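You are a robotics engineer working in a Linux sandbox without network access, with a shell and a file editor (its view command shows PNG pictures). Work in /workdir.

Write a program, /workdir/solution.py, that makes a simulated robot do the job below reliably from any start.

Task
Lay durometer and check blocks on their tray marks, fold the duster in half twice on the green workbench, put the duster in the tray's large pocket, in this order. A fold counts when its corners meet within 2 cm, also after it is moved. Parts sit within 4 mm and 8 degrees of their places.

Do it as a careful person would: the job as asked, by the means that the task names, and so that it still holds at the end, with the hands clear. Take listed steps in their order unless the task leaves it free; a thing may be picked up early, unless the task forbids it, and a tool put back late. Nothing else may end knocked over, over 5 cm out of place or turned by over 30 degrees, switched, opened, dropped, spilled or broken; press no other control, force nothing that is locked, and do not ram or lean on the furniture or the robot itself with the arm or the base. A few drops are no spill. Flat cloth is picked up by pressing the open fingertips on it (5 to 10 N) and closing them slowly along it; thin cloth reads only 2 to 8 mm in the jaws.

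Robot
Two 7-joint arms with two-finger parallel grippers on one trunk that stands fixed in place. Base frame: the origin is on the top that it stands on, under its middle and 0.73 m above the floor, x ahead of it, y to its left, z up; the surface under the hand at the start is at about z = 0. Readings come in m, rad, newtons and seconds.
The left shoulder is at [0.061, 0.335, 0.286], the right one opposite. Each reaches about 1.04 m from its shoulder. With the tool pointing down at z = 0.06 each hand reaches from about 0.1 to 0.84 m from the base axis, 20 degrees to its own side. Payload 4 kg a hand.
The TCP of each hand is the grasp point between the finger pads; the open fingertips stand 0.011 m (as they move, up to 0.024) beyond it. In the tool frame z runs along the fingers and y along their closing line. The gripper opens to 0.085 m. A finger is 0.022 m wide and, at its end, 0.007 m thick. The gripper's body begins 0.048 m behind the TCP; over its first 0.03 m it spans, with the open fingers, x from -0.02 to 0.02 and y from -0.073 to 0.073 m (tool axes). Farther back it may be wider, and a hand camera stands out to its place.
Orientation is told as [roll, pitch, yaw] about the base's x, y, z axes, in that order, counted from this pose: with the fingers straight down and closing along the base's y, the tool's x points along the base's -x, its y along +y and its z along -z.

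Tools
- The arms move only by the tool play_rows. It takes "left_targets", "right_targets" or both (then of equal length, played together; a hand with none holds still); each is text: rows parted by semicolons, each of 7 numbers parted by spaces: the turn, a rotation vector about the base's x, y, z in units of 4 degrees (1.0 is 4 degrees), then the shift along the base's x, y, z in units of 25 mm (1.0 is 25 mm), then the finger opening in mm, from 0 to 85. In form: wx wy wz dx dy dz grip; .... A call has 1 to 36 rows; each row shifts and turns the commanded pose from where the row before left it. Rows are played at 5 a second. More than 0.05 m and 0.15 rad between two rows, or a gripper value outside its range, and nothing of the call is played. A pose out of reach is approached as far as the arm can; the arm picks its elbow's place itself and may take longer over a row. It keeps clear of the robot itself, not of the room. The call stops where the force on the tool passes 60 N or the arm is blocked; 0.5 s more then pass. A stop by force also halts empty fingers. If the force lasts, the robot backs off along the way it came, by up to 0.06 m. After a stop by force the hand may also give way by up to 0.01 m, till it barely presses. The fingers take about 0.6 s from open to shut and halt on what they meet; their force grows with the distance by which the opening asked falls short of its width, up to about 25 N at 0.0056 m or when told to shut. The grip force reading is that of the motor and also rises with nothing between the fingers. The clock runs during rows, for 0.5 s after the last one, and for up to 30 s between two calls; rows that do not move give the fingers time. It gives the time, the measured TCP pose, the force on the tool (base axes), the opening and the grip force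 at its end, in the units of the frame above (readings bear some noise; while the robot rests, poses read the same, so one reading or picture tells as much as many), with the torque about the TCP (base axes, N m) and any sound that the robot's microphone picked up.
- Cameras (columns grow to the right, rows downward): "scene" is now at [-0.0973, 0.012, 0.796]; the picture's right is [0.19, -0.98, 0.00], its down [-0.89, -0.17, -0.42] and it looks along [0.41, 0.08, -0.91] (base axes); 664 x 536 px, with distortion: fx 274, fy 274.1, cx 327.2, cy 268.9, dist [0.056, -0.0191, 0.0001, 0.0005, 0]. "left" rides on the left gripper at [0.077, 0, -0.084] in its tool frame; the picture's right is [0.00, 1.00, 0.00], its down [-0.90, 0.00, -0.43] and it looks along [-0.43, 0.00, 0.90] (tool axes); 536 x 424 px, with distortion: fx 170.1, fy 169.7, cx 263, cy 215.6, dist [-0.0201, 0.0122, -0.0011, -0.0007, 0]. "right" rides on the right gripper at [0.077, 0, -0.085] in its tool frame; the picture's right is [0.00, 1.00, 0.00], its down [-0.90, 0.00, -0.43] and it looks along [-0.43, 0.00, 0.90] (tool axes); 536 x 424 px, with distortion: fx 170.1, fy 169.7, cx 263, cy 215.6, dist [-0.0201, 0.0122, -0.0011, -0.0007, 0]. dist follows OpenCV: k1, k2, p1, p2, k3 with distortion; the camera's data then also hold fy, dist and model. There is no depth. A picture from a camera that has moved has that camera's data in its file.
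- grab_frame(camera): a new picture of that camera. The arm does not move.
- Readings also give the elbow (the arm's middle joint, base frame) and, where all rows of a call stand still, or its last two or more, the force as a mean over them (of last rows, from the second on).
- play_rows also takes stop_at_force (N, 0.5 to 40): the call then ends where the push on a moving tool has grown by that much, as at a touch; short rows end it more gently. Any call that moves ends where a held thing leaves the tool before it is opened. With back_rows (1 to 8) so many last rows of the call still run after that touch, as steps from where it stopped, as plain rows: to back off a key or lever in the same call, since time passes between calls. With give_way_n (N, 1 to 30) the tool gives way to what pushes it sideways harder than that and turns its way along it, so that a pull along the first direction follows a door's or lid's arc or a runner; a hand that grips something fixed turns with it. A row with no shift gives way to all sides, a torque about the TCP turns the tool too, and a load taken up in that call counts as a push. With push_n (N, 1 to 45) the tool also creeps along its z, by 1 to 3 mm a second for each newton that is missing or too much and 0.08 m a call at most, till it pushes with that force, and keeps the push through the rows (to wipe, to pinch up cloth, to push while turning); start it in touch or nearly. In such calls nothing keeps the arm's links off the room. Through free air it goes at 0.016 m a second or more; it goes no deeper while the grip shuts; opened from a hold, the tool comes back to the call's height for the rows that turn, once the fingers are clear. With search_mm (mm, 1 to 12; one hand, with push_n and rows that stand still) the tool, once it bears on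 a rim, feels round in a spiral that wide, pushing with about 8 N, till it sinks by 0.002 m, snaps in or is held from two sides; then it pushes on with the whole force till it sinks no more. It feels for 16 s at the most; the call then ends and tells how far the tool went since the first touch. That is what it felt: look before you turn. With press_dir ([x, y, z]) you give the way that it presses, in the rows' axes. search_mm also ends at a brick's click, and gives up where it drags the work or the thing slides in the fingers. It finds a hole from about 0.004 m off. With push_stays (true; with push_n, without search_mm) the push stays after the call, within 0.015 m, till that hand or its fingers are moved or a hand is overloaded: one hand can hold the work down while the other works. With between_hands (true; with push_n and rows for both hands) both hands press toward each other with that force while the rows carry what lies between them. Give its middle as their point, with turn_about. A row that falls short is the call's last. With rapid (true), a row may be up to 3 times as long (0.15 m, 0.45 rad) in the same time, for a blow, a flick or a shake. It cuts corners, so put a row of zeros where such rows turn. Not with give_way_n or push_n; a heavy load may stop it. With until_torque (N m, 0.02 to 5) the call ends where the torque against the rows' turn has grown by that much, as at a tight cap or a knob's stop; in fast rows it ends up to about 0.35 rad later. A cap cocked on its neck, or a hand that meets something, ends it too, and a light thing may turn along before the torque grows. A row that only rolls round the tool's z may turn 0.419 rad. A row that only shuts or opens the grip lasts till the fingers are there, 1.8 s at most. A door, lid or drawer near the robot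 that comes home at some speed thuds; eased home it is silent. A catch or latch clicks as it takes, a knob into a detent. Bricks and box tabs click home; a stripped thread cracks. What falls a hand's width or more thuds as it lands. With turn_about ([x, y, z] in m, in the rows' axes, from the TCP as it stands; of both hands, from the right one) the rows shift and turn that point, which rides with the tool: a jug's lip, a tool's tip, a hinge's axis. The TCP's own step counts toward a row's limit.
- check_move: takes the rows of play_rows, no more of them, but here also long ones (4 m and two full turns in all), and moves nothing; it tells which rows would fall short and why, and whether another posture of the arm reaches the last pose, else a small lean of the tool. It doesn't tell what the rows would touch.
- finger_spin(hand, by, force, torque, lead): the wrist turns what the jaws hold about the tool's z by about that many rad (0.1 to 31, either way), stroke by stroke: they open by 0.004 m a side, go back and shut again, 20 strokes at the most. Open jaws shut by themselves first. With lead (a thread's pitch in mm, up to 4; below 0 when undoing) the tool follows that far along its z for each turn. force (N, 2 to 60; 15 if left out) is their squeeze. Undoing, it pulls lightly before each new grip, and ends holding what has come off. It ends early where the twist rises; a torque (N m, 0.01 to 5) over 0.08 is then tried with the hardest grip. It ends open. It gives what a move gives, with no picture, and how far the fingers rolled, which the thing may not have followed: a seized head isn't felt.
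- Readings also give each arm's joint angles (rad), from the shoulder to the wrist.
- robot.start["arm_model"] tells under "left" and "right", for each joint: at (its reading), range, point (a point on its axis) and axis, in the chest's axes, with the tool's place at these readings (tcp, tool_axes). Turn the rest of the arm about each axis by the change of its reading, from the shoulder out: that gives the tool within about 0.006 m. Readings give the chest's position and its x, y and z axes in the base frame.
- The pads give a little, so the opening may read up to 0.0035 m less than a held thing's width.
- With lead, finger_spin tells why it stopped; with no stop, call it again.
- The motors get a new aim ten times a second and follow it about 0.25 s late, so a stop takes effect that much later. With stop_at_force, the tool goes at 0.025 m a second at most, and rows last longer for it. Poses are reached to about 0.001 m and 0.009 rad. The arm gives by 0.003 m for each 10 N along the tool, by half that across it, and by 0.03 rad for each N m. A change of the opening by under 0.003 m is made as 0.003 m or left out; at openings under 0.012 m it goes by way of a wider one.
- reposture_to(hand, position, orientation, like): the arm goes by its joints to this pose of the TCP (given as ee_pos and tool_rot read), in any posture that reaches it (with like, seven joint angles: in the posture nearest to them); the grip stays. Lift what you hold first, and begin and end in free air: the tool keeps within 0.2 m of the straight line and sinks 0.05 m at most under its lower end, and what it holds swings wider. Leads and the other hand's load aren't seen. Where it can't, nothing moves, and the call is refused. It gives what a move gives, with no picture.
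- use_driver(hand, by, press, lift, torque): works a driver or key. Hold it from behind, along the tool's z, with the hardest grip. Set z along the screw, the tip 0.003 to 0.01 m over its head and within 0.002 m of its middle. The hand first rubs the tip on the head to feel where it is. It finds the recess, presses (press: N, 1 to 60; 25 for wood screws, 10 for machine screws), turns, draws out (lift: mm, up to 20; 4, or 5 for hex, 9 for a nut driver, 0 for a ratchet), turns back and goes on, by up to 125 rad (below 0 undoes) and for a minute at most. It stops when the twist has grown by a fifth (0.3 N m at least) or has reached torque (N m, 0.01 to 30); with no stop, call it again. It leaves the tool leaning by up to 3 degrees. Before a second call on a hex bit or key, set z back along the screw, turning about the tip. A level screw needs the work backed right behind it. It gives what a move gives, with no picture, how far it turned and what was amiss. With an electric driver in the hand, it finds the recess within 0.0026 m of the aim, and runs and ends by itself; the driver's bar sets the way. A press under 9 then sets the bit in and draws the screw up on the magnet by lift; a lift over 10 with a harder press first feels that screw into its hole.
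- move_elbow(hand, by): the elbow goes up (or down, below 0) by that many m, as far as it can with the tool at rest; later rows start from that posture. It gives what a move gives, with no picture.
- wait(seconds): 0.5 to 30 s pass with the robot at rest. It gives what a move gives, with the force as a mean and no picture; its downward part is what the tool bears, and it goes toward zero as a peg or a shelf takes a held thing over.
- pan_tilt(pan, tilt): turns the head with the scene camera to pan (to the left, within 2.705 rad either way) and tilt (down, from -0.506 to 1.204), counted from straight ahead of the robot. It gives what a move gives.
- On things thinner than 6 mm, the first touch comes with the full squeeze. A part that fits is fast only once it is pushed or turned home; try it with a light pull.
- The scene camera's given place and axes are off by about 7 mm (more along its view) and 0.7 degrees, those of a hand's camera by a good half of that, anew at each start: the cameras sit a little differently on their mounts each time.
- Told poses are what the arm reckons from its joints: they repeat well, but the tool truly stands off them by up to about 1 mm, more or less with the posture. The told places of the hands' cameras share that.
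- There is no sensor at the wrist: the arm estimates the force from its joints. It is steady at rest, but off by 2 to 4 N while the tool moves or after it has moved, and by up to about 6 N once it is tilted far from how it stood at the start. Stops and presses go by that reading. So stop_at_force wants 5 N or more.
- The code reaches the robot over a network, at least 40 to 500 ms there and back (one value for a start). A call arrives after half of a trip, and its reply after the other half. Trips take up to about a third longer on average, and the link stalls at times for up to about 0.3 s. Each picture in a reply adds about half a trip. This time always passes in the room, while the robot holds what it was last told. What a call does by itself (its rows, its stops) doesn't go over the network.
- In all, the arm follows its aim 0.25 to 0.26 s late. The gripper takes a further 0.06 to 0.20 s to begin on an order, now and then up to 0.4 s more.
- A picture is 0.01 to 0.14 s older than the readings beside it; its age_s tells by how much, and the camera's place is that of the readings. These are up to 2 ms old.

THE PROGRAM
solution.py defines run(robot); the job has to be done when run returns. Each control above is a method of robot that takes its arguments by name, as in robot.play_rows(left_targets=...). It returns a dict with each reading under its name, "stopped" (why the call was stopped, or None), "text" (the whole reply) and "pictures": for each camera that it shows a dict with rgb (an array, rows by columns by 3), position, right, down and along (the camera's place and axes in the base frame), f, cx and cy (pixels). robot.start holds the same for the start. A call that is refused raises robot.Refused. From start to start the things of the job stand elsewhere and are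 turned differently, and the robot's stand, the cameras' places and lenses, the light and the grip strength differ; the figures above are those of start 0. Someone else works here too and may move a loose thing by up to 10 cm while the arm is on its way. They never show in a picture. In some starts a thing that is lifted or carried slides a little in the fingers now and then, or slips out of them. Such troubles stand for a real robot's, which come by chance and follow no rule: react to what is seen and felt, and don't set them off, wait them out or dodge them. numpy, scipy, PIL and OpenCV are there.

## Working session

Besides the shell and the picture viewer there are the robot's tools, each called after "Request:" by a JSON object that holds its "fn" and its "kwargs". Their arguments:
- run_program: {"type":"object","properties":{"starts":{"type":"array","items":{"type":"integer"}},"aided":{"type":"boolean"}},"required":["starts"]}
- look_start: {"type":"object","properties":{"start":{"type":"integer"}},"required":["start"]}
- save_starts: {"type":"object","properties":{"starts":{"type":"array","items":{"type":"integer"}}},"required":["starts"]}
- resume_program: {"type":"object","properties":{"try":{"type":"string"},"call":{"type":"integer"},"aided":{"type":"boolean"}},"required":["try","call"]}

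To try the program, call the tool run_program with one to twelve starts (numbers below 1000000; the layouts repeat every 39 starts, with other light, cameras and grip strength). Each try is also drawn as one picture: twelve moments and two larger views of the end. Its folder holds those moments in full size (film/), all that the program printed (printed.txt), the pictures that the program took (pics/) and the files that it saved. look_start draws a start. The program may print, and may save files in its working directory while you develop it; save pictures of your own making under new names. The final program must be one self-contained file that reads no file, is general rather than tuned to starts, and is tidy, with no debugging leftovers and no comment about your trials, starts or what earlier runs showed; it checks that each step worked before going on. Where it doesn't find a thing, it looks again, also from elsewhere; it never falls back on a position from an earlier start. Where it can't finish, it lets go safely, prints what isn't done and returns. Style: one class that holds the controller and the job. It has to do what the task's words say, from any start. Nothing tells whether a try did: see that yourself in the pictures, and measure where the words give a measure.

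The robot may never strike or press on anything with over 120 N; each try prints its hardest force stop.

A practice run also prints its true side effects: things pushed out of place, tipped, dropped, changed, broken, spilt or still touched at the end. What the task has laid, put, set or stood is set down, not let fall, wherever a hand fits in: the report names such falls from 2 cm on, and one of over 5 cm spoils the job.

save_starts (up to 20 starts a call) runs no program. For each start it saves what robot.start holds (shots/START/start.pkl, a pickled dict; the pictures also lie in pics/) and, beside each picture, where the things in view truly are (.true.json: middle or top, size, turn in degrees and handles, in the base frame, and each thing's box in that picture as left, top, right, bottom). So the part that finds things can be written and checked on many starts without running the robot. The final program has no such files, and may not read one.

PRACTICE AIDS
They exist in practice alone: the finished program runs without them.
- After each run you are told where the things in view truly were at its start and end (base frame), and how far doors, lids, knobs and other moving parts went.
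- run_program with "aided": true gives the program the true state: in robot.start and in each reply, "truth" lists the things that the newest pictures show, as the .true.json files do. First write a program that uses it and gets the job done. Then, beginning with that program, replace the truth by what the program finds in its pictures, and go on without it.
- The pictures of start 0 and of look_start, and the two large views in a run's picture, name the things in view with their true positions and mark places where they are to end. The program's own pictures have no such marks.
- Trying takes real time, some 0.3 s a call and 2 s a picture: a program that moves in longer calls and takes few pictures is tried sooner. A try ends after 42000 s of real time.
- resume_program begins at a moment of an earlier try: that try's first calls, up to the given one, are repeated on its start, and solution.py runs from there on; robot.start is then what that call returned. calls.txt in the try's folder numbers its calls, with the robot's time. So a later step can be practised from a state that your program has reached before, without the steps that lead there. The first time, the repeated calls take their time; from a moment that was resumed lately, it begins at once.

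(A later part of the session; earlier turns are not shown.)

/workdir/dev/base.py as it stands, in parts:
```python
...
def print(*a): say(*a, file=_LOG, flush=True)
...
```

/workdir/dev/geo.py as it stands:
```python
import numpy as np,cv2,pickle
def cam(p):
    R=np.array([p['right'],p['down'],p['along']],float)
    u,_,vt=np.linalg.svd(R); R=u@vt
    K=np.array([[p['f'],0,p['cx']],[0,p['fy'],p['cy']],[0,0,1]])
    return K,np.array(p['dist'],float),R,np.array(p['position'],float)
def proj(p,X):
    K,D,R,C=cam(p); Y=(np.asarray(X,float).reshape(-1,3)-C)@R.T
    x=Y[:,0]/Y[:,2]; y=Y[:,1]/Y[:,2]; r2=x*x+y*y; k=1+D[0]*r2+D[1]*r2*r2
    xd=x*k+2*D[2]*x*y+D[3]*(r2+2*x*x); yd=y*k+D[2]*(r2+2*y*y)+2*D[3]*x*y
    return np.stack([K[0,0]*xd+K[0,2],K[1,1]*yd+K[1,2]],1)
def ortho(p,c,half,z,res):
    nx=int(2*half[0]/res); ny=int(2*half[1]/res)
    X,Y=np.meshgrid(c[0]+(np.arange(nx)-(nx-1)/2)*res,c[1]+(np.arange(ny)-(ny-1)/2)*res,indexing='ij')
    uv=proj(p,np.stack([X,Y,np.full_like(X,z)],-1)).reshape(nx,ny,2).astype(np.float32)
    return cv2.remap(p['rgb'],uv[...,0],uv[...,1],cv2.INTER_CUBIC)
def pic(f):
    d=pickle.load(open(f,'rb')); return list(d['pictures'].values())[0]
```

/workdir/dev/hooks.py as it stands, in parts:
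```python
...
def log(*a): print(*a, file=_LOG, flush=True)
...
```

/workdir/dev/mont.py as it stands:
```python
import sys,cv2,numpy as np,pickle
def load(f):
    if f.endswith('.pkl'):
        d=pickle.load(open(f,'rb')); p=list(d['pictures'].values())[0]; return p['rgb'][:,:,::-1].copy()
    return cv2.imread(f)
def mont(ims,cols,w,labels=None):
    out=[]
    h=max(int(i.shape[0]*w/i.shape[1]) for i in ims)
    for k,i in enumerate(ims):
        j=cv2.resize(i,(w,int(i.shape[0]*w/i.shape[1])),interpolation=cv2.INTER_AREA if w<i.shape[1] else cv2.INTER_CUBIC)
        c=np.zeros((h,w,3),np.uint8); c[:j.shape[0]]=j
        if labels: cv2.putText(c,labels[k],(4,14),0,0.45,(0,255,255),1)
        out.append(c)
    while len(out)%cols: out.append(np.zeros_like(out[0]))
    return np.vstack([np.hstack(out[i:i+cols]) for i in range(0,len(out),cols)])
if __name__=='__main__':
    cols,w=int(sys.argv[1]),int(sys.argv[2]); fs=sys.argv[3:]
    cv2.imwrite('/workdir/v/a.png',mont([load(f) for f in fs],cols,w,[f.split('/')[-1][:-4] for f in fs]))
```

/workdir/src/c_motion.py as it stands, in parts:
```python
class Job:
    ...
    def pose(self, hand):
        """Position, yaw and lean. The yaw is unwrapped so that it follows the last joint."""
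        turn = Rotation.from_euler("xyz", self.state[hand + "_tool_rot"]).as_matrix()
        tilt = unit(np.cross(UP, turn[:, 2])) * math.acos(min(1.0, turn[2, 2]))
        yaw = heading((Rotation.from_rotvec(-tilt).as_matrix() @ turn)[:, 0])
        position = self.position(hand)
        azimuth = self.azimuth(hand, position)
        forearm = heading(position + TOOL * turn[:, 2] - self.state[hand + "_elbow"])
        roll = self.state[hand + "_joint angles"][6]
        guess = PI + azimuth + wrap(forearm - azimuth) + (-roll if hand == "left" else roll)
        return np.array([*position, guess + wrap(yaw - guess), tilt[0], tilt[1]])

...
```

View /workdir/v/a.png

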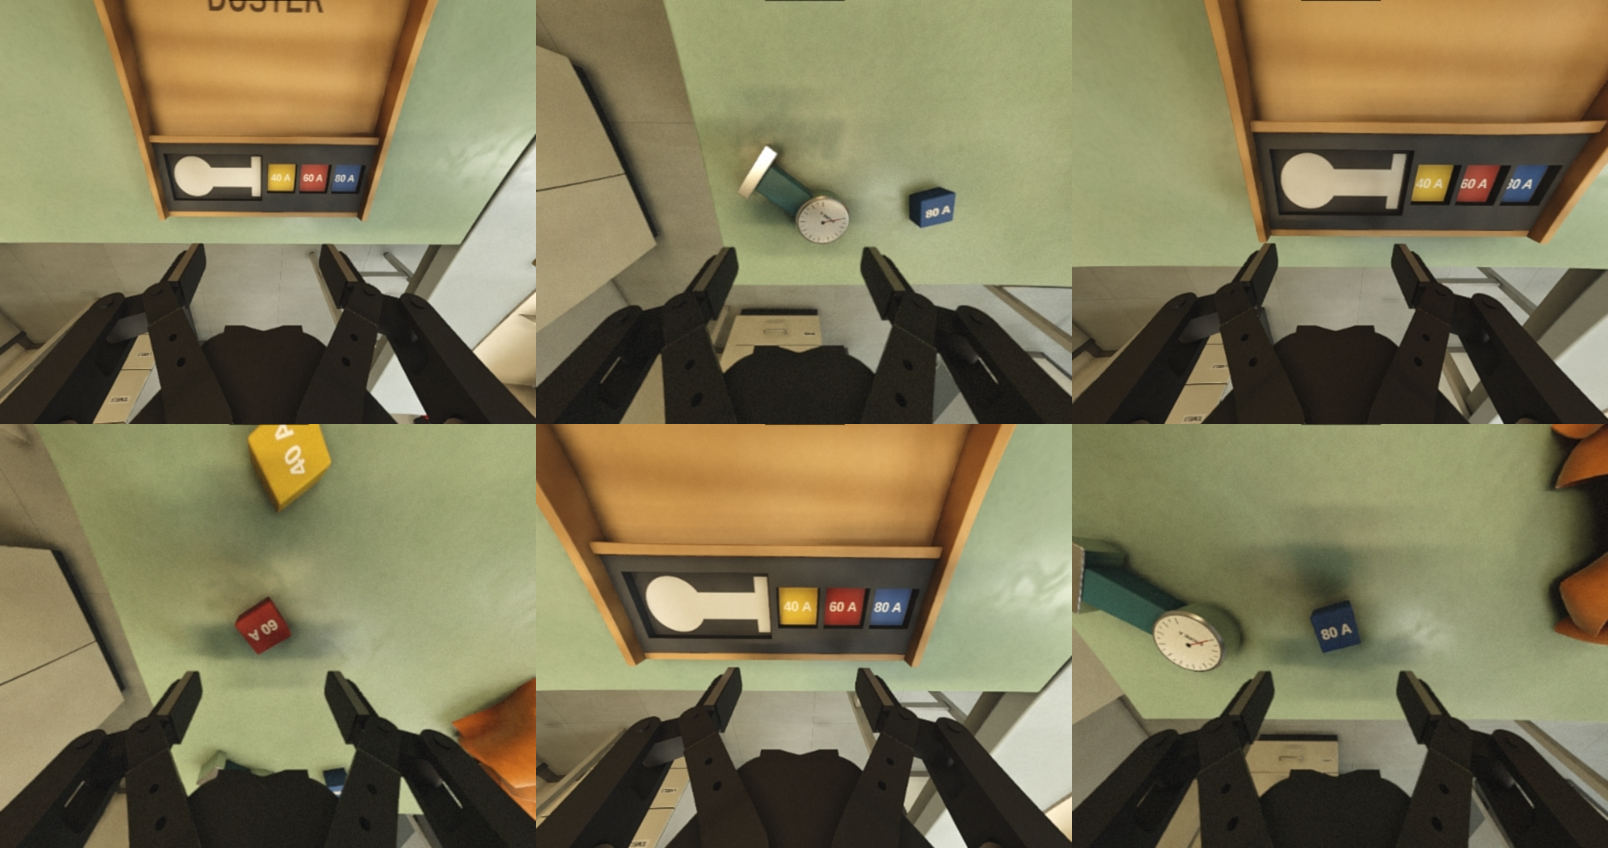

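```bash
cd /workdir/runs; python3 - <<'E'
import sys; sys.path.insert(0,'/workdir/dev')
from geo import *; from mont import *
import glob
fs=sorted(glob.glob('004_start0/snap_00[0-7]*.pkl'))
p=pic(fs[4]); a=ortho(p,(0.518,0.345),(0.05,0.13),0.008,0.0002)[:,:,::-1]
p=pic(fs[1]); 
d=pickle.load(open(fs[1],'rb')); print([t for t in d['truth'] if 'duro' in t['name']])
b=ortho(p,(0.496,-0.39),(0.065,0.065),0.024,0.0002)[:,:,::-1]
p=pic(fs[7]); c=ortho(p,(0.496,-0.37),(0.065,0.065),0.024,0.0002)[:,:,::-1]
def grid(i):
    i=i.copy()
    for k in range(0,i.shape[0],50): i[k,:8]=255
    for k in range(0,i.shape[1],50): i[:8,k]=255
    return i
top=grid(a); bot=np.hstack([grid(b),grid(c)]); W=min(top.shape[1],bot.shape[1])
cv2.imwrite('/workdir/v/a.png',np.vstack([top[:,:W],bot[:,:W]]))
E
```

```text
[{'name': 'dial durometer', 'centre': [0.496, -0.39, 0.012], 'size': [0.103, 0.05, 0.024], 'yaw': -127.0, 'tilt': 0, 'foot_top_z': [0.0, 0.024]}]
```

View /workdir/v/a.png

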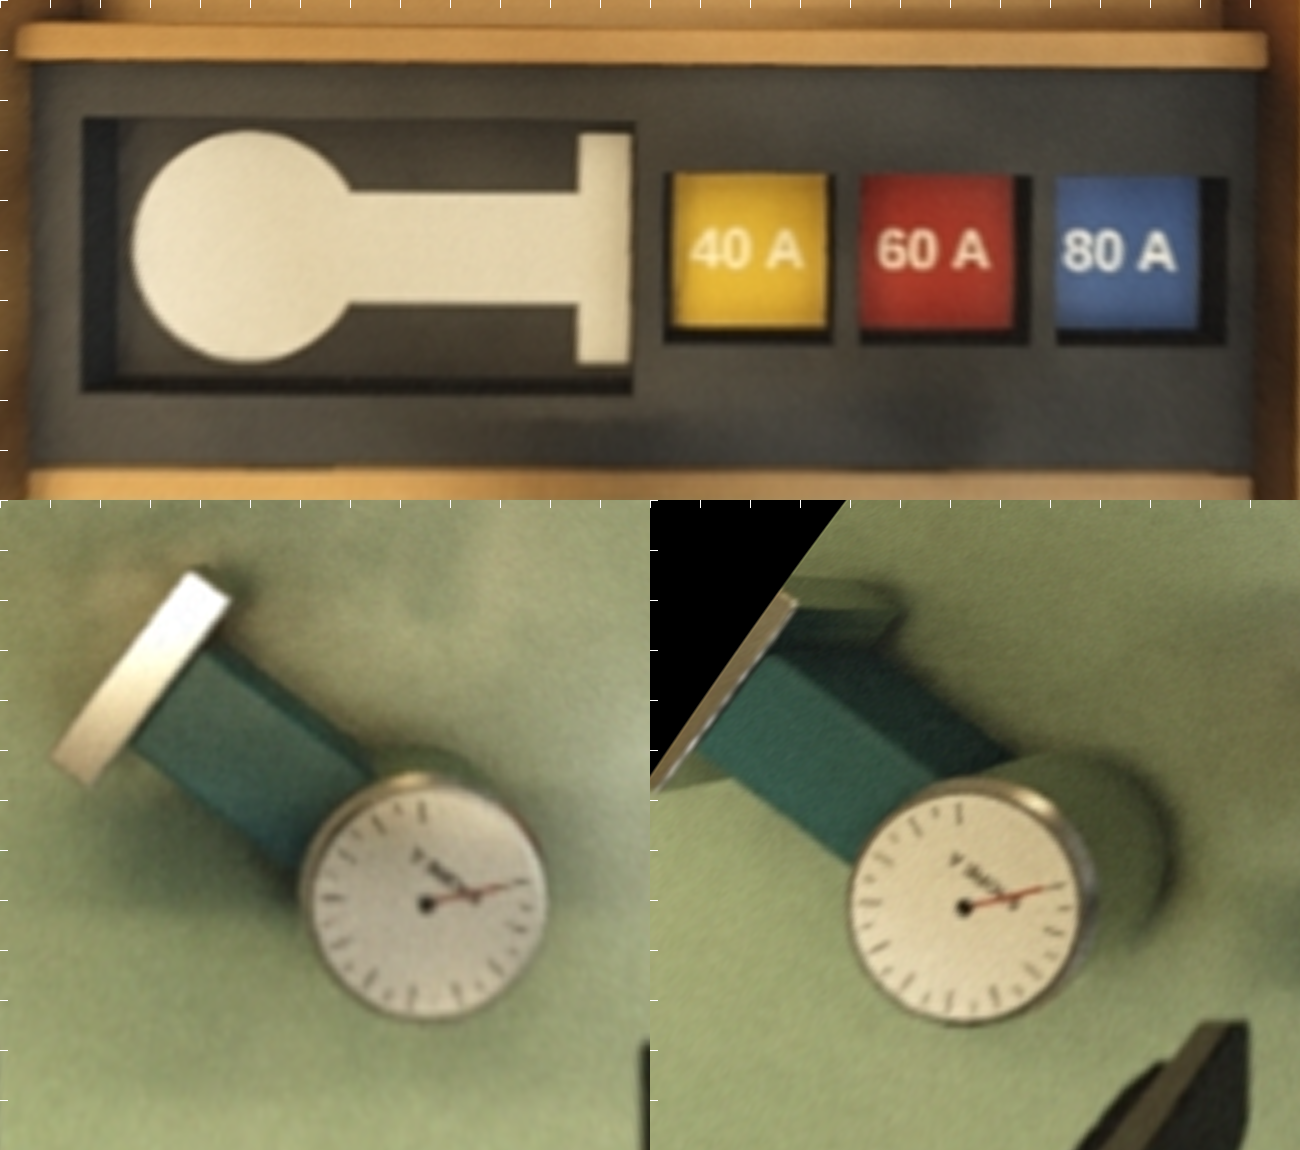

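```bash
cd /workdir; cat > dev/ds.py <<'E'
import sys,json,glob,pickle,numpy as np,cv2
sys.path.insert(0,'/workdir/dev')
def start(s):
    d=pickle.load(open('/workdir/shots/%d/start.pkl'%s,'rb'))
    T={c:json.load(open(glob.glob('/workdir/shots/%d/pics/*%s*.true.json'%(s,c))[0]))['things'] for c in d['pictures']}
    return d,T
E
python3 - <<'E'
import sys; sys.path.insert(0,'/workdir/dev')
from ds import *
np.set_printoptions(precision=2,suppress=True,linewidth=200)
for s in range(39):
    d,T=start(s); t=T['scene']
    P=[x for x in t if x['name'] in('check block','dial durometer')]
    du=[x for x in t if x['name']=='duster']; be=[x for x in t if 'bench' in x['name']][0]
    c=np.array([p['centre'][:2] for p in P]); D=np.linalg.norm(c[:,None]-c[None],axis=2)+np.eye(len(c))
    q=np.array(du[0]['corners'])[:,:2].astype(np.float32) if du else None
    dd=min(-cv2.pointPolygonTest(q,tuple(map(float,x)),True) for x in c) if du else 9
    print(s,len(P),'bench',be['top'][:2],'mind %.3f'%D.min(),'dust %.3f'%dd,'heap',np.array(du[0]['centre'][:2]),'rL',np.linalg.norm(c-[.061,.335],axis=1),'rR',np.linalg.norm(c-[.061,-.335],axis=1), d['head pan, tilt'])
E
```

```text
0 4 bench [0.27, 0.083] mind 0.093 dust 0.153 heap [ 0.42 -0.05] rL [0.85 0.69 0.73 0.74] rR [0.44 0.13 0.22 0.45] [0.188, 1.14]
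1 4 bench [0.27, 0.083] mind 0.074 dust 0.037 heap [ 0.41 -0.04] rL [0.62 0.75 0.78 0.62] rR [0.18 0.43 0.5  0.34] [0.138, 1.201]
2 4 bench [0.22, 0.133] mind 0.064 dust 0.130 heap [0.34 0.04] rL [0.49 0.71 0.59 0.65] rR [0.24 0.36 0.31 0.28] [0.3, 1.129]
3 4 bench [0.27, -0.117] mind 0.092 dust 0.123 heap [ 0.35 -0.23] rL [0.85 0.98 0.87 0.81] rR [0.44 0.35 0.32 0.23] [-0.283, 1.183]
4 4 bench [0.17, -0.017] mind 0.132 dust 0.115 heap [ 0.3 -0.1] rL [0.69 0.75 0.87 0.7 ] rR [0.35 0.24 0.36 0.11] [-0.016, 1.133]
5 4 bench [0.22, 0.133] mind 0.123 dust 0.140 heap [0.3  0.09] rL [0.69 0.74 0.55 0.78] rR [0.34 0.22 0.46 0.45] [0.298, 1.201]
6 4 bench [0.22, -0.068] mind 0.097 dust 0.056 heap [ 0.29 -0.19] rL [0.87 0.73 0.96 0.74] rR [0.38 0.27 0.46 0.17] [-0.152, 1.215]
7 4 bench [0.27, 0.083] mind 0.056 dust 0.144 heap [ 0.4 -0. ] rL [0.8  0.71 0.68 0.68] rR [0.36 0.49 0.16 0.44] [0.124, 1.201]
8 4 bench [0.17, 0.133] mind 0.106 dust 0.108 heap [0.31 0.08] rL [0.54 0.46 0.75 0.65] rR [0.44 0.23 0.28 0.28] [0.278, 1.201]
9 4 bench [0.17, 0.083] mind 0.075 dust 0.146 heap [0.27 0.01] rL [0.8  0.64 0.67 0.62] rR [0.32 0.09 0.38 0.32] [0.192, 1.201]
10 4 bench [0.17, 0.133] mind 0.087 dust 0.041 heap [0.31 0.04] rL [0.72 0.52 0.55 0.65] rR [0.21 0.39 0.2  0.15] [0.316, 1.201]
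11 4 bench [0.22, 0.132] mind 0.121 dust 0.159 heap [0.3  0.07] rL [0.74 0.6  0.73 0.62] rR [0.44 0.42 0.27 0.2 ] [0.321, 1.183]
12 4 bench [0.22, 0.133] mind 0.077 dust 0.158 heap [0.28 0.08] rL [0.76 0.65 0.6  0.72] rR [0.4  0.22 0.33 0.26] [0.312, 1.201]
13 4 bench [0.17, -0.117] mind 0.144 dust 0.046 heap [ 0.27 -0.26] rL [0.97 0.95 0.78 0.86] rR [0.41 0.32 0.21 0.39] [-0.253, 1.18]
14 4 bench [0.22, 0.033] mind 0.092 dust 0.152 heap [ 0.38 -0.04] rL [0.78 0.69 0.74 0.84] rR [0.36 0.34 0.12 0.31] [0.075, 1.143]
15 4 bench [0.22, -0.068] mind 0.082 dust 0.221 heap [ 0.33 -0.14] rL [0.91 0.87 0.79 1.  ] rR [0.39 0.26 0.19 0.5 ] [-0.113, 1.201]
16 4 bench [0.22, 0.033] mind 0.151 dust 0.093 heap [ 0.36 -0.05] rL [0.64 0.77 0.65 0.61] rR [0.46 0.38 0.25 0.11] [0.101, 1.201]
17 4 bench [0.27, 0.133] mind 0.108 dust 0.170 heap [0.31 0.02] rL [0.71 0.82 0.75 0.63] rR [0.41 0.46 0.24 0.5 ] [0.323, 1.201]
18 4 bench [0.22, -0.017] mind 0.154 dust 0.110 heap [ 0.35 -0.07] rL [0.68 0.67 0.66 0.82] rR [0.27 0.11 0.46 0.27] [-0.052, 1.208]
19 4 bench [0.22, 0.083] mind 0.101 dust 0.157 heap [ 0.26 -0.01] rL [0.7  0.61 0.78 0.67] rR [0.39 0.45 0.37 0.26] [0.236, 1.196]
20 4 bench [0.22, 0.133] mind 0.079 dust 0.138 heap [ 0.25 -0.01] rL [0.69 0.8  0.61 0.81] rR [0.43 0.37 0.34 0.44] [0.316, 1.201]
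21 4 bench [0.22, 0.033] mind 0.109 dust 0.104 heap [ 0.29 -0.09] rL [0.86 0.79 0.73 0.65] rR [0.42 0.44 0.18 0.25] [0.044, 1.201]
22 4 bench [0.27, 0.083] mind 0.095 dust 0.194 heap [0.36 0.01] rL [0.66 0.72 0.81 0.71] rR [0.31 0.45 0.41 0.54] [0.152, 1.124]
23 4 bench [0.22, 0.033] mind 0.085 dust 0.033 heap [ 0.31 -0.09] rL [0.81 0.61 0.69 0.74] rR [0.41 0.25 0.27 0.21] [0.042, 1.204]
24 4 bench [0.17, 0.033] mind 0.112 dust 0.044 heap [ 0.32 -0.08] rL [0.65 0.61 0.72 0.83] rR [0.39 0.28 0.25 0.34] [0.075, 1.134]
25 4 bench [0.27, 0.083] mind 0.086 dust 0.110 heap [ 0.39 -0.01] rL [0.8  0.73 0.51 0.81] rR [0.43 0.49 0.26 0.52] [0.213, 1.154]
26 4 bench [0.22, 0.033] mind 0.095 dust 0.137 heap [ 0.32 -0.04] rL [0.67 0.67 0.67 0.63] rR [0.46 0.18 0.38 0.1 ] [0.03, 1.183]
27 4 bench [0.27, 0.083] mind 0.089 dust 0.076 heap [ 0.38 -0.08] rL [0.79 0.75 0.56 0.66] rR [0.41 0.51 0.21 0.47] [0.202, 1.201]
28 4 bench [0.27, 0.083] mind 0.081 dust 0.019 heap [ 0.41 -0.08] rL [0.82 0.62 0.63 0.71] rR [0.33 0.16 0.41 0.43] [0.152, 1.171]
29 4 bench [0.27, 0.083] mind 0.100 dust 0.096 heap [0.41 0.03] rL [0.64 0.77 0.59 0.57] rR [0.49 0.47 0.39 0.17] [0.234, 1.201]
30 4 bench [0.27, 0.083] mind 0.165 dust 0.215 heap [0.37 0.05] rL [0.8  0.81 0.58 0.77] rR [0.36 0.5  0.2  0.16] [0.22, 1.189]
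31 4 bench [0.22, 0.133] mind 0.059 dust 0.084 heap [0.36 0.05] rL [0.68 0.55 0.78 0.59] rR [0.29 0.49 0.34 0.45] [0.33, 1.201]
32 4 bench [0.22, 0.132] mind 0.090 dust 0.127 heap [0.38 0.07] rL [0.8  0.67 0.6  0.63] rR [0.4  0.35 0.17 0.42] [0.307, 1.201]
33 4 bench [0.17, 0.083] mind 0.077 dust 0.096 heap [ 0.3  -0.01] rL [0.75 0.7  0.59 0.77] rR [0.28 0.39 0.23 0.38] [0.234, 1.173]
34 4 bench [0.22, 0.132] mind 0.108 dust 0.062 heap [0.38 0.04] rL [0.59 0.58 0.68 0.79] rR [0.34 0.48 0.43 0.35] [0.363, 1.169]
35 4 bench [0.22, 0.083] mind 0.072 dust 0.222 heap [0.28 0.03] rL [0.7  0.73 0.8  0.72] rR [0.33 0.48 0.33 0.41] [0.141, 1.201]
36 4 bench [0.22, -0.167] mind 0.089 dust 0.078 heap [ 0.35 -0.3 ] rL [1.05 0.82 0.86 0.87] rR [0.49 0.19 0.42 0.36] [-0.34, 1.201]
37 4 bench [0.22, -0.017] mind 0.082 dust 0.126 heap [ 0.39 -0.09] rL [0.76 0.84 0.91 0.83] rR [0.36 0.26 0.38 0.31] [-0.026, 1.206]
38 4 bench [0.22, 0.033] mind 0.082 dust 0.096 heap [ 0.4  -0.04] rL [0.72 0.84 0.65 0.73] rR [0.13 0.38 0.31 0.36] [0.075, 1.201]
```

```bash
cd /workdir; python3 - <<'E'
import sys; sys.path.insert(0,'/workdir/dev')
from ds import *
from geo import *
from mont import mont
rows=[]
for s in range(0,39):
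    d,T=start(s); p=d['pictures']['scene']
    P=[x for x in T['scene'] if x['name'] in('check block','dial durometer')]
    r=[]
    for x in P:
        if 'box' not in x: r.append(np.zeros((80,80,3),np.uint8)); continue
        b=x['box']; c=((b[0]+b[2])/2,(b[1]+b[3])/2); h=20 if 'block' in x['name'] else 26
        r.append(cv2.resize(cv2.getRectSubPix(p['rgb'],(2*h,2*h),c),(80,80),interpolation=cv2.INTER_CUBIC))
    rows.append(np.hstack(r))
rows.append(np.zeros_like(rows[0]))
im=np.vstack([np.hstack(rows[i:i+4]) for i in range(0,40,4)])
cv2.imwrite('v/a.png',im[:,:,::-1])
E
```

```text
(no output)
```

View /workdir/v/a.png

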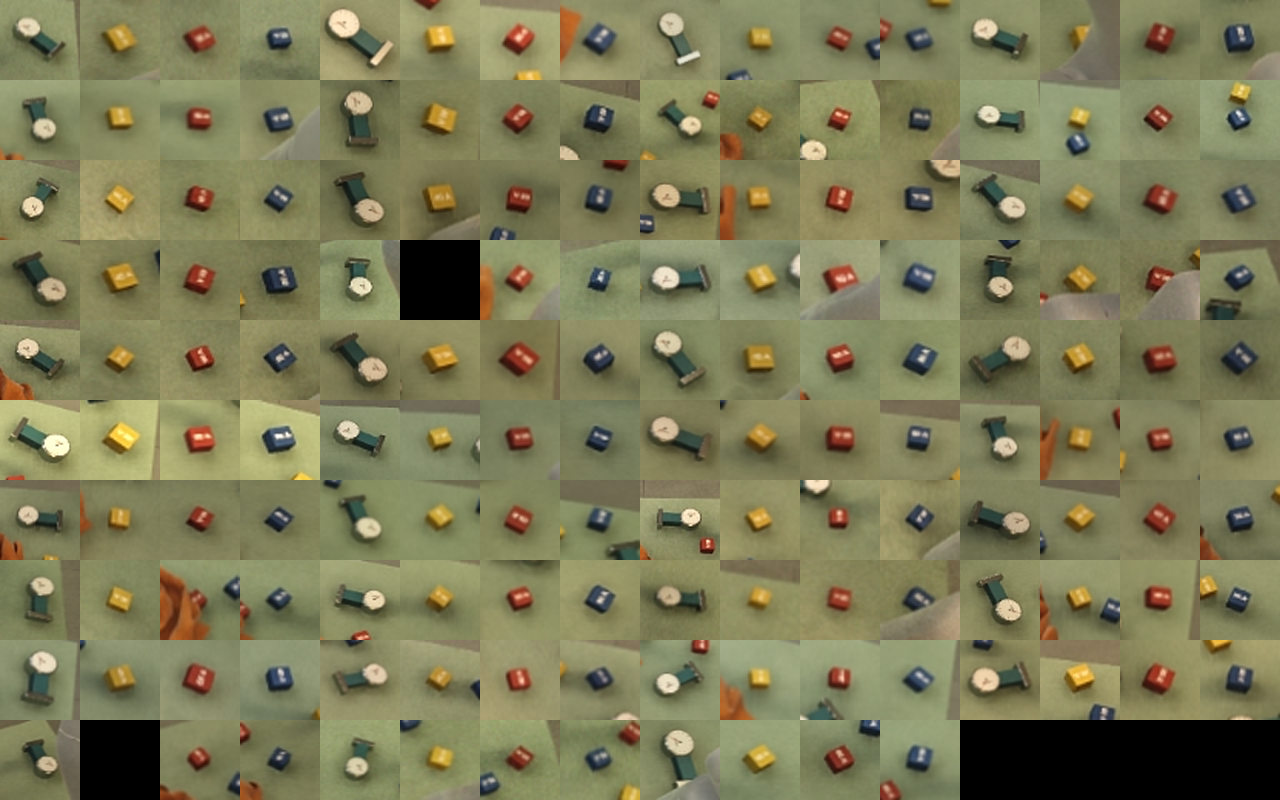

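```bash
cd /workdir; python3 - <<'E'
import sys; sys.path.insert(0,'/workdir/dev')
from ds import *
from geo import *
np.set_printoptions(precision=2,suppress=True,linewidth=200)
S={}
canvas=np.full((900,1200,3),255,np.uint8)
col={'yellow':(0,200,230),'red':(0,0,255),'blue':(255,0,0),'duster':(0,120,255),'bench':(0,160,0),'neck':(128,128,0),'dial':(120,120,120),'wood':(40,70,110)}
def hsv(c): return cv2.cvtColor((np.asarray(c,np.float32).reshape(1,-1,3)/255),cv2.COLOR_RGB2HSV)[0]
raw=[]
for s in range(39):
    d,T=start(s)
    for cn,p in d['pictures'].items():
        im=cv2.GaussianBlur(p['rgb'].astype(np.float32),(0,0),0.6)
        be=[x for x in T['scene'] if 'bench' in x['name']][0]
        X,Y=np.meshgrid(np.linspace(.12,.5,40),np.linspace(-.4,.4,80)); uv=proj(p,np.stack([X,Y,0*X],-1)).round().astype(int)
        ok=(uv[:,0]>0)&(uv[:,0]<im.shape[1])&(uv[:,1]>0)&(uv[:,1]<im.shape[0]); c=im[uv[ok,1],uv[ok,0]]
        g=c[(c[:,1]>c[:,0]*0.93)&(c[:,1]>c[:,2]*1.12)&(c[:,1]>50)]
        ref=np.median(g,0); raw.append((cn,ref))
        k=np.array([135,150,110])/ref
        S.setdefault(('bench',cn=='scene'),[]).append(hsv(g*k)[::20])
        blocks=[x for x in T['scene'] if x['name']=='check block']
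        for x in T[cn]:
            if 'box' not in x: continue
            b=x['box']; patch=(im[max(b[1],0):b[3],max(b[0],0):b[2]]*k)
            if patch.size==0: continue
            H=hsv(patch)
            if x['name']=='check block':
                n=['yellow','red','blue'][int(np.argmin([np.linalg.norm(np.array(x['centre'])-q['centre']) for q in blocks]))]
                far=np.linalg.norm(np.log(patch.reshape(-1,3)+5)-np.log(patch.reshape(-1,3)+5).mean(1,keepdims=True)-(np.log([135,150,110])-np.log([135,150,110]).mean()),axis=1)
                S.setdefault((n,cn=='scene'),[]).append(H[far>np.percentile(far,70)])
            elif x['name']=='duster':
                S.setdefault(('duster',cn=='scene'),[]).append(H[(H[:,0]<45)&(H[:,1]>.45)][::10])
            elif 'kit' in x['name']:
                S.setdefault(('wood',cn=='scene'),[]).append(H[(H[:,0]<50)&(H[:,1]>.2)&(H[:,2]>.2)][::30])
            elif 'duro' in x['name']:
                S.setdefault(('neck',cn=='scene'),[]).append(H[(H[:,0]>125)&(H[:,0]<200)&(H[:,1]>.25)])
                S.setdefault(('dial',cn=='scene'),[]).append(H[(H[:,2]>np.percentile(H[:,2],88))])
for k in sorted(S):
    A=np.vstack(S[k]); A[:,0]=(A[:,0]+60)%360-60
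    print(k,len(A),'H',np.percentile(A[:,0],[2,10,50,90,98]),'S',np.percentile(A[:,1],[2,10,50,90,98]),'V',np.percentile(A[:,2],[2,10,50,90,98]))
for cn in('scene','left','right'):
    r=np.array([x[1] for x in raw if x[0]==cn]); print(cn,'R/G',np.percentile(r[:,0]/r[:,1],[0,50,100]),'B/G',np.percentile(r[:,2]/r[:,1],[0,50,100]),'G',np.percentile(r[:,1],[0,50,100]))
E
```

```text
('bench', False) 5599 H [69.67 75.54 82.28 91.98 99.6 ] S [0.16 0.22 0.26 0.3  0.34] V [0.35 0.5  0.59 0.66 0.71]
('bench', True) 4319 H [69.53 74.72 83.21 94.1  99.59] S [0.16 0.2  0.27 0.3  0.34] V [0.35 0.49 0.59 0.66 0.69]
('blue', False) 19242 H [ 24.74  29.15 206.93 215.36 217.33] S [0.21 0.22 0.45 0.74 0.79] V [0.18 0.23 0.41 0.65 0.72]
('blue', True) 2430 H [190.31 199.5  210.31 214.77 216.92] S [0.22 0.27 0.4  0.49 0.52] V [0.14 0.17 0.31 0.39 0.45]
('dial', False) 22518 H [ 53.14  59.61  68.84 107.25 169.36] S [0.07 0.1  0.15 0.2  0.29] V [0.55 0.72 0.83 0.9  0.99]
('dial', True) 4352 H [ 51.72  56.89  64.79  74.1  111.4 ] S [0.1  0.13 0.15 0.19 0.21] V [0.71 0.76 0.82 0.89 0.91]
('duster', False) 81305 H [17.74 21.96 28.27 32.01 36.19] S [0.5  0.61 0.76 0.81 0.83] V [0.24 0.38 0.59 0.69 0.73]
('duster', True) 11421 H [18.98 21.79 26.79 31.3  38.04] S [0.5  0.63 0.76 0.81 0.83] V [0.31 0.41 0.56 0.66 0.7 ]
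('neck', False) 18781 H [131.21 142.44 159.09 167.99 173.48] S [0.25 0.27 0.38 0.43 0.45] V [0.15 0.18 0.33 0.39 0.42]
('neck', True) 4231 H [128.86 138.61 157.79 166.22 168.95] S [0.26 0.29 0.36 0.42 0.43] V [0.13 0.16 0.31 0.37 0.39]
('red', False) 89357 H [  8.08  11.42  39.17 154.35 169.92] S [0.05 0.09 0.52 0.75 0.79] V [0.09 0.12 0.58 0.71 0.77]
('red', True) 2419 H [ 8.15  9.32 12.33 17.51 22.29] S [0.61 0.66 0.71 0.77 0.81] V [0.22 0.26 0.47 0.57 0.6 ]
('wood', False) 34168 H [25.37 33.05 38.04 40.83 46.82] S [0.33 0.43 0.53 0.64 0.72] V [0.26 0.33 0.61 0.7  0.73]
('wood', True) 7847 H [28.33 34.22 38.54 42.72 48.91] S [0.28 0.37 0.45 0.56 0.72] V [0.24 0.31 0.61 0.7  0.74]
('yellow', False) 14889 H [ 26.23  36.42  48.36  50.94 113.89] S [0.34 0.52 0.75 0.81 0.85] V [0.29 0.38 0.59 0.76 0.81]
('yellow', True) 2278 H [42.46 44.5  47.55 50.13 52.3 ] S [0.62 0.65 0.72 0.84 0.88] V [0.27 0.32 0.55 0.76 0.8 ]
scene R/G [0.93 0.99 1.04] B/G [0.68 0.71 0.78] G [123.56 143.5  182.27]
left R/G [0.84 0.97 1.02] B/G [0.67 0.73 0.78] G [105.35 153.31 194.56]
right R/G [0.9  0.98 1.06] B/G [0.67 0.73 0.78] G [106.42 148.51 177.25]
```

```bash
cd /workdir; cat > dev/fing.py <<'E'
import sys; sys.path.insert(0,'/workdir/dev')
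from ds import *
from geo import *
from scipy.spatial.transform import Rotation
from scipy.ndimage import map_coordinates
from scipy.optimize import least_squares
DOWN=np.diag([-1.,1,-1])
def tool(d,h): return np.array(d[h+'_ee_pos']),Rotation.from_euler('xyz',d[h+'_tool_rot']).as_matrix()@DOWN
def edges(w,a=.011,t=.0068,z=.011):
    E=[]
    for s in(-1,1):
        y=s*w/2; o=s*(w/2+t)
        P=[(-a,y,z-.03),(-a,y,z),(a,y,z),(a,o,z),(a,o,z-.016)]
        E+= [(np.array(P[i]),np.array(P[i+1]),s) for i in range(4)]
    return E
if __name__=='__main__':
    ims=[]
    for s,h in((0,'left'),(5,'right'),(20,'left')):
        d,T=start(s); p=d['pictures'][h]; q,R=tool(d,h); Z=6
        print(R.T@(np.array(p['position'])-q), d[h+'_width'], p['position'],p['right'],p['along'])
        im=cv2.resize((255*(p['rgb'][225:325,140:390,::-1]/255.)**.6).astype(np.uint8),None,fx=Z,fy=Z,interpolation=cv2.INTER_CUBIC)
        for a,b,_ in edges(d[h+'_width']):
            u=(proj(p,[q+R@a,q+R@b])-[140,225]+.5)*Z-.5
            cv2.line(im,tuple(u[0].astype(int)),tuple(u[1].astype(int)),(0,0,255),1)
        ims.append(im[:500])
    cv2.imwrite('/workdir/v/a.png',np.vstack(ims[:2]))
E
python3 dev/fing.py
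```

```text
[ 7.63703094e-02 -2.37999627e-05 -8.50474296e-02] 0.0851 [0.3732 0.0957 0.3435] [-1.3e-03  1.0e+00 -4.0e-04] [ 4.290e-01  2.000e-04 -9.033e-01]
[ 0.07563205  0.0005     -0.08405143] 0.0851 [ 0.4001 -0.2621  0.4193] [9.0e-04 1.0e+00 1.4e-03] [ 4.312e-01  9.000e-04 -9.023e-01]
[ 0.0768 -0.0001 -0.0848] 0.0851 [0.3654 0.1245 0.3591] [-1.3e-03  1.0e+00 -2.0e-04] [ 4.315e-01  4.000e-04 -9.021e-01]
```

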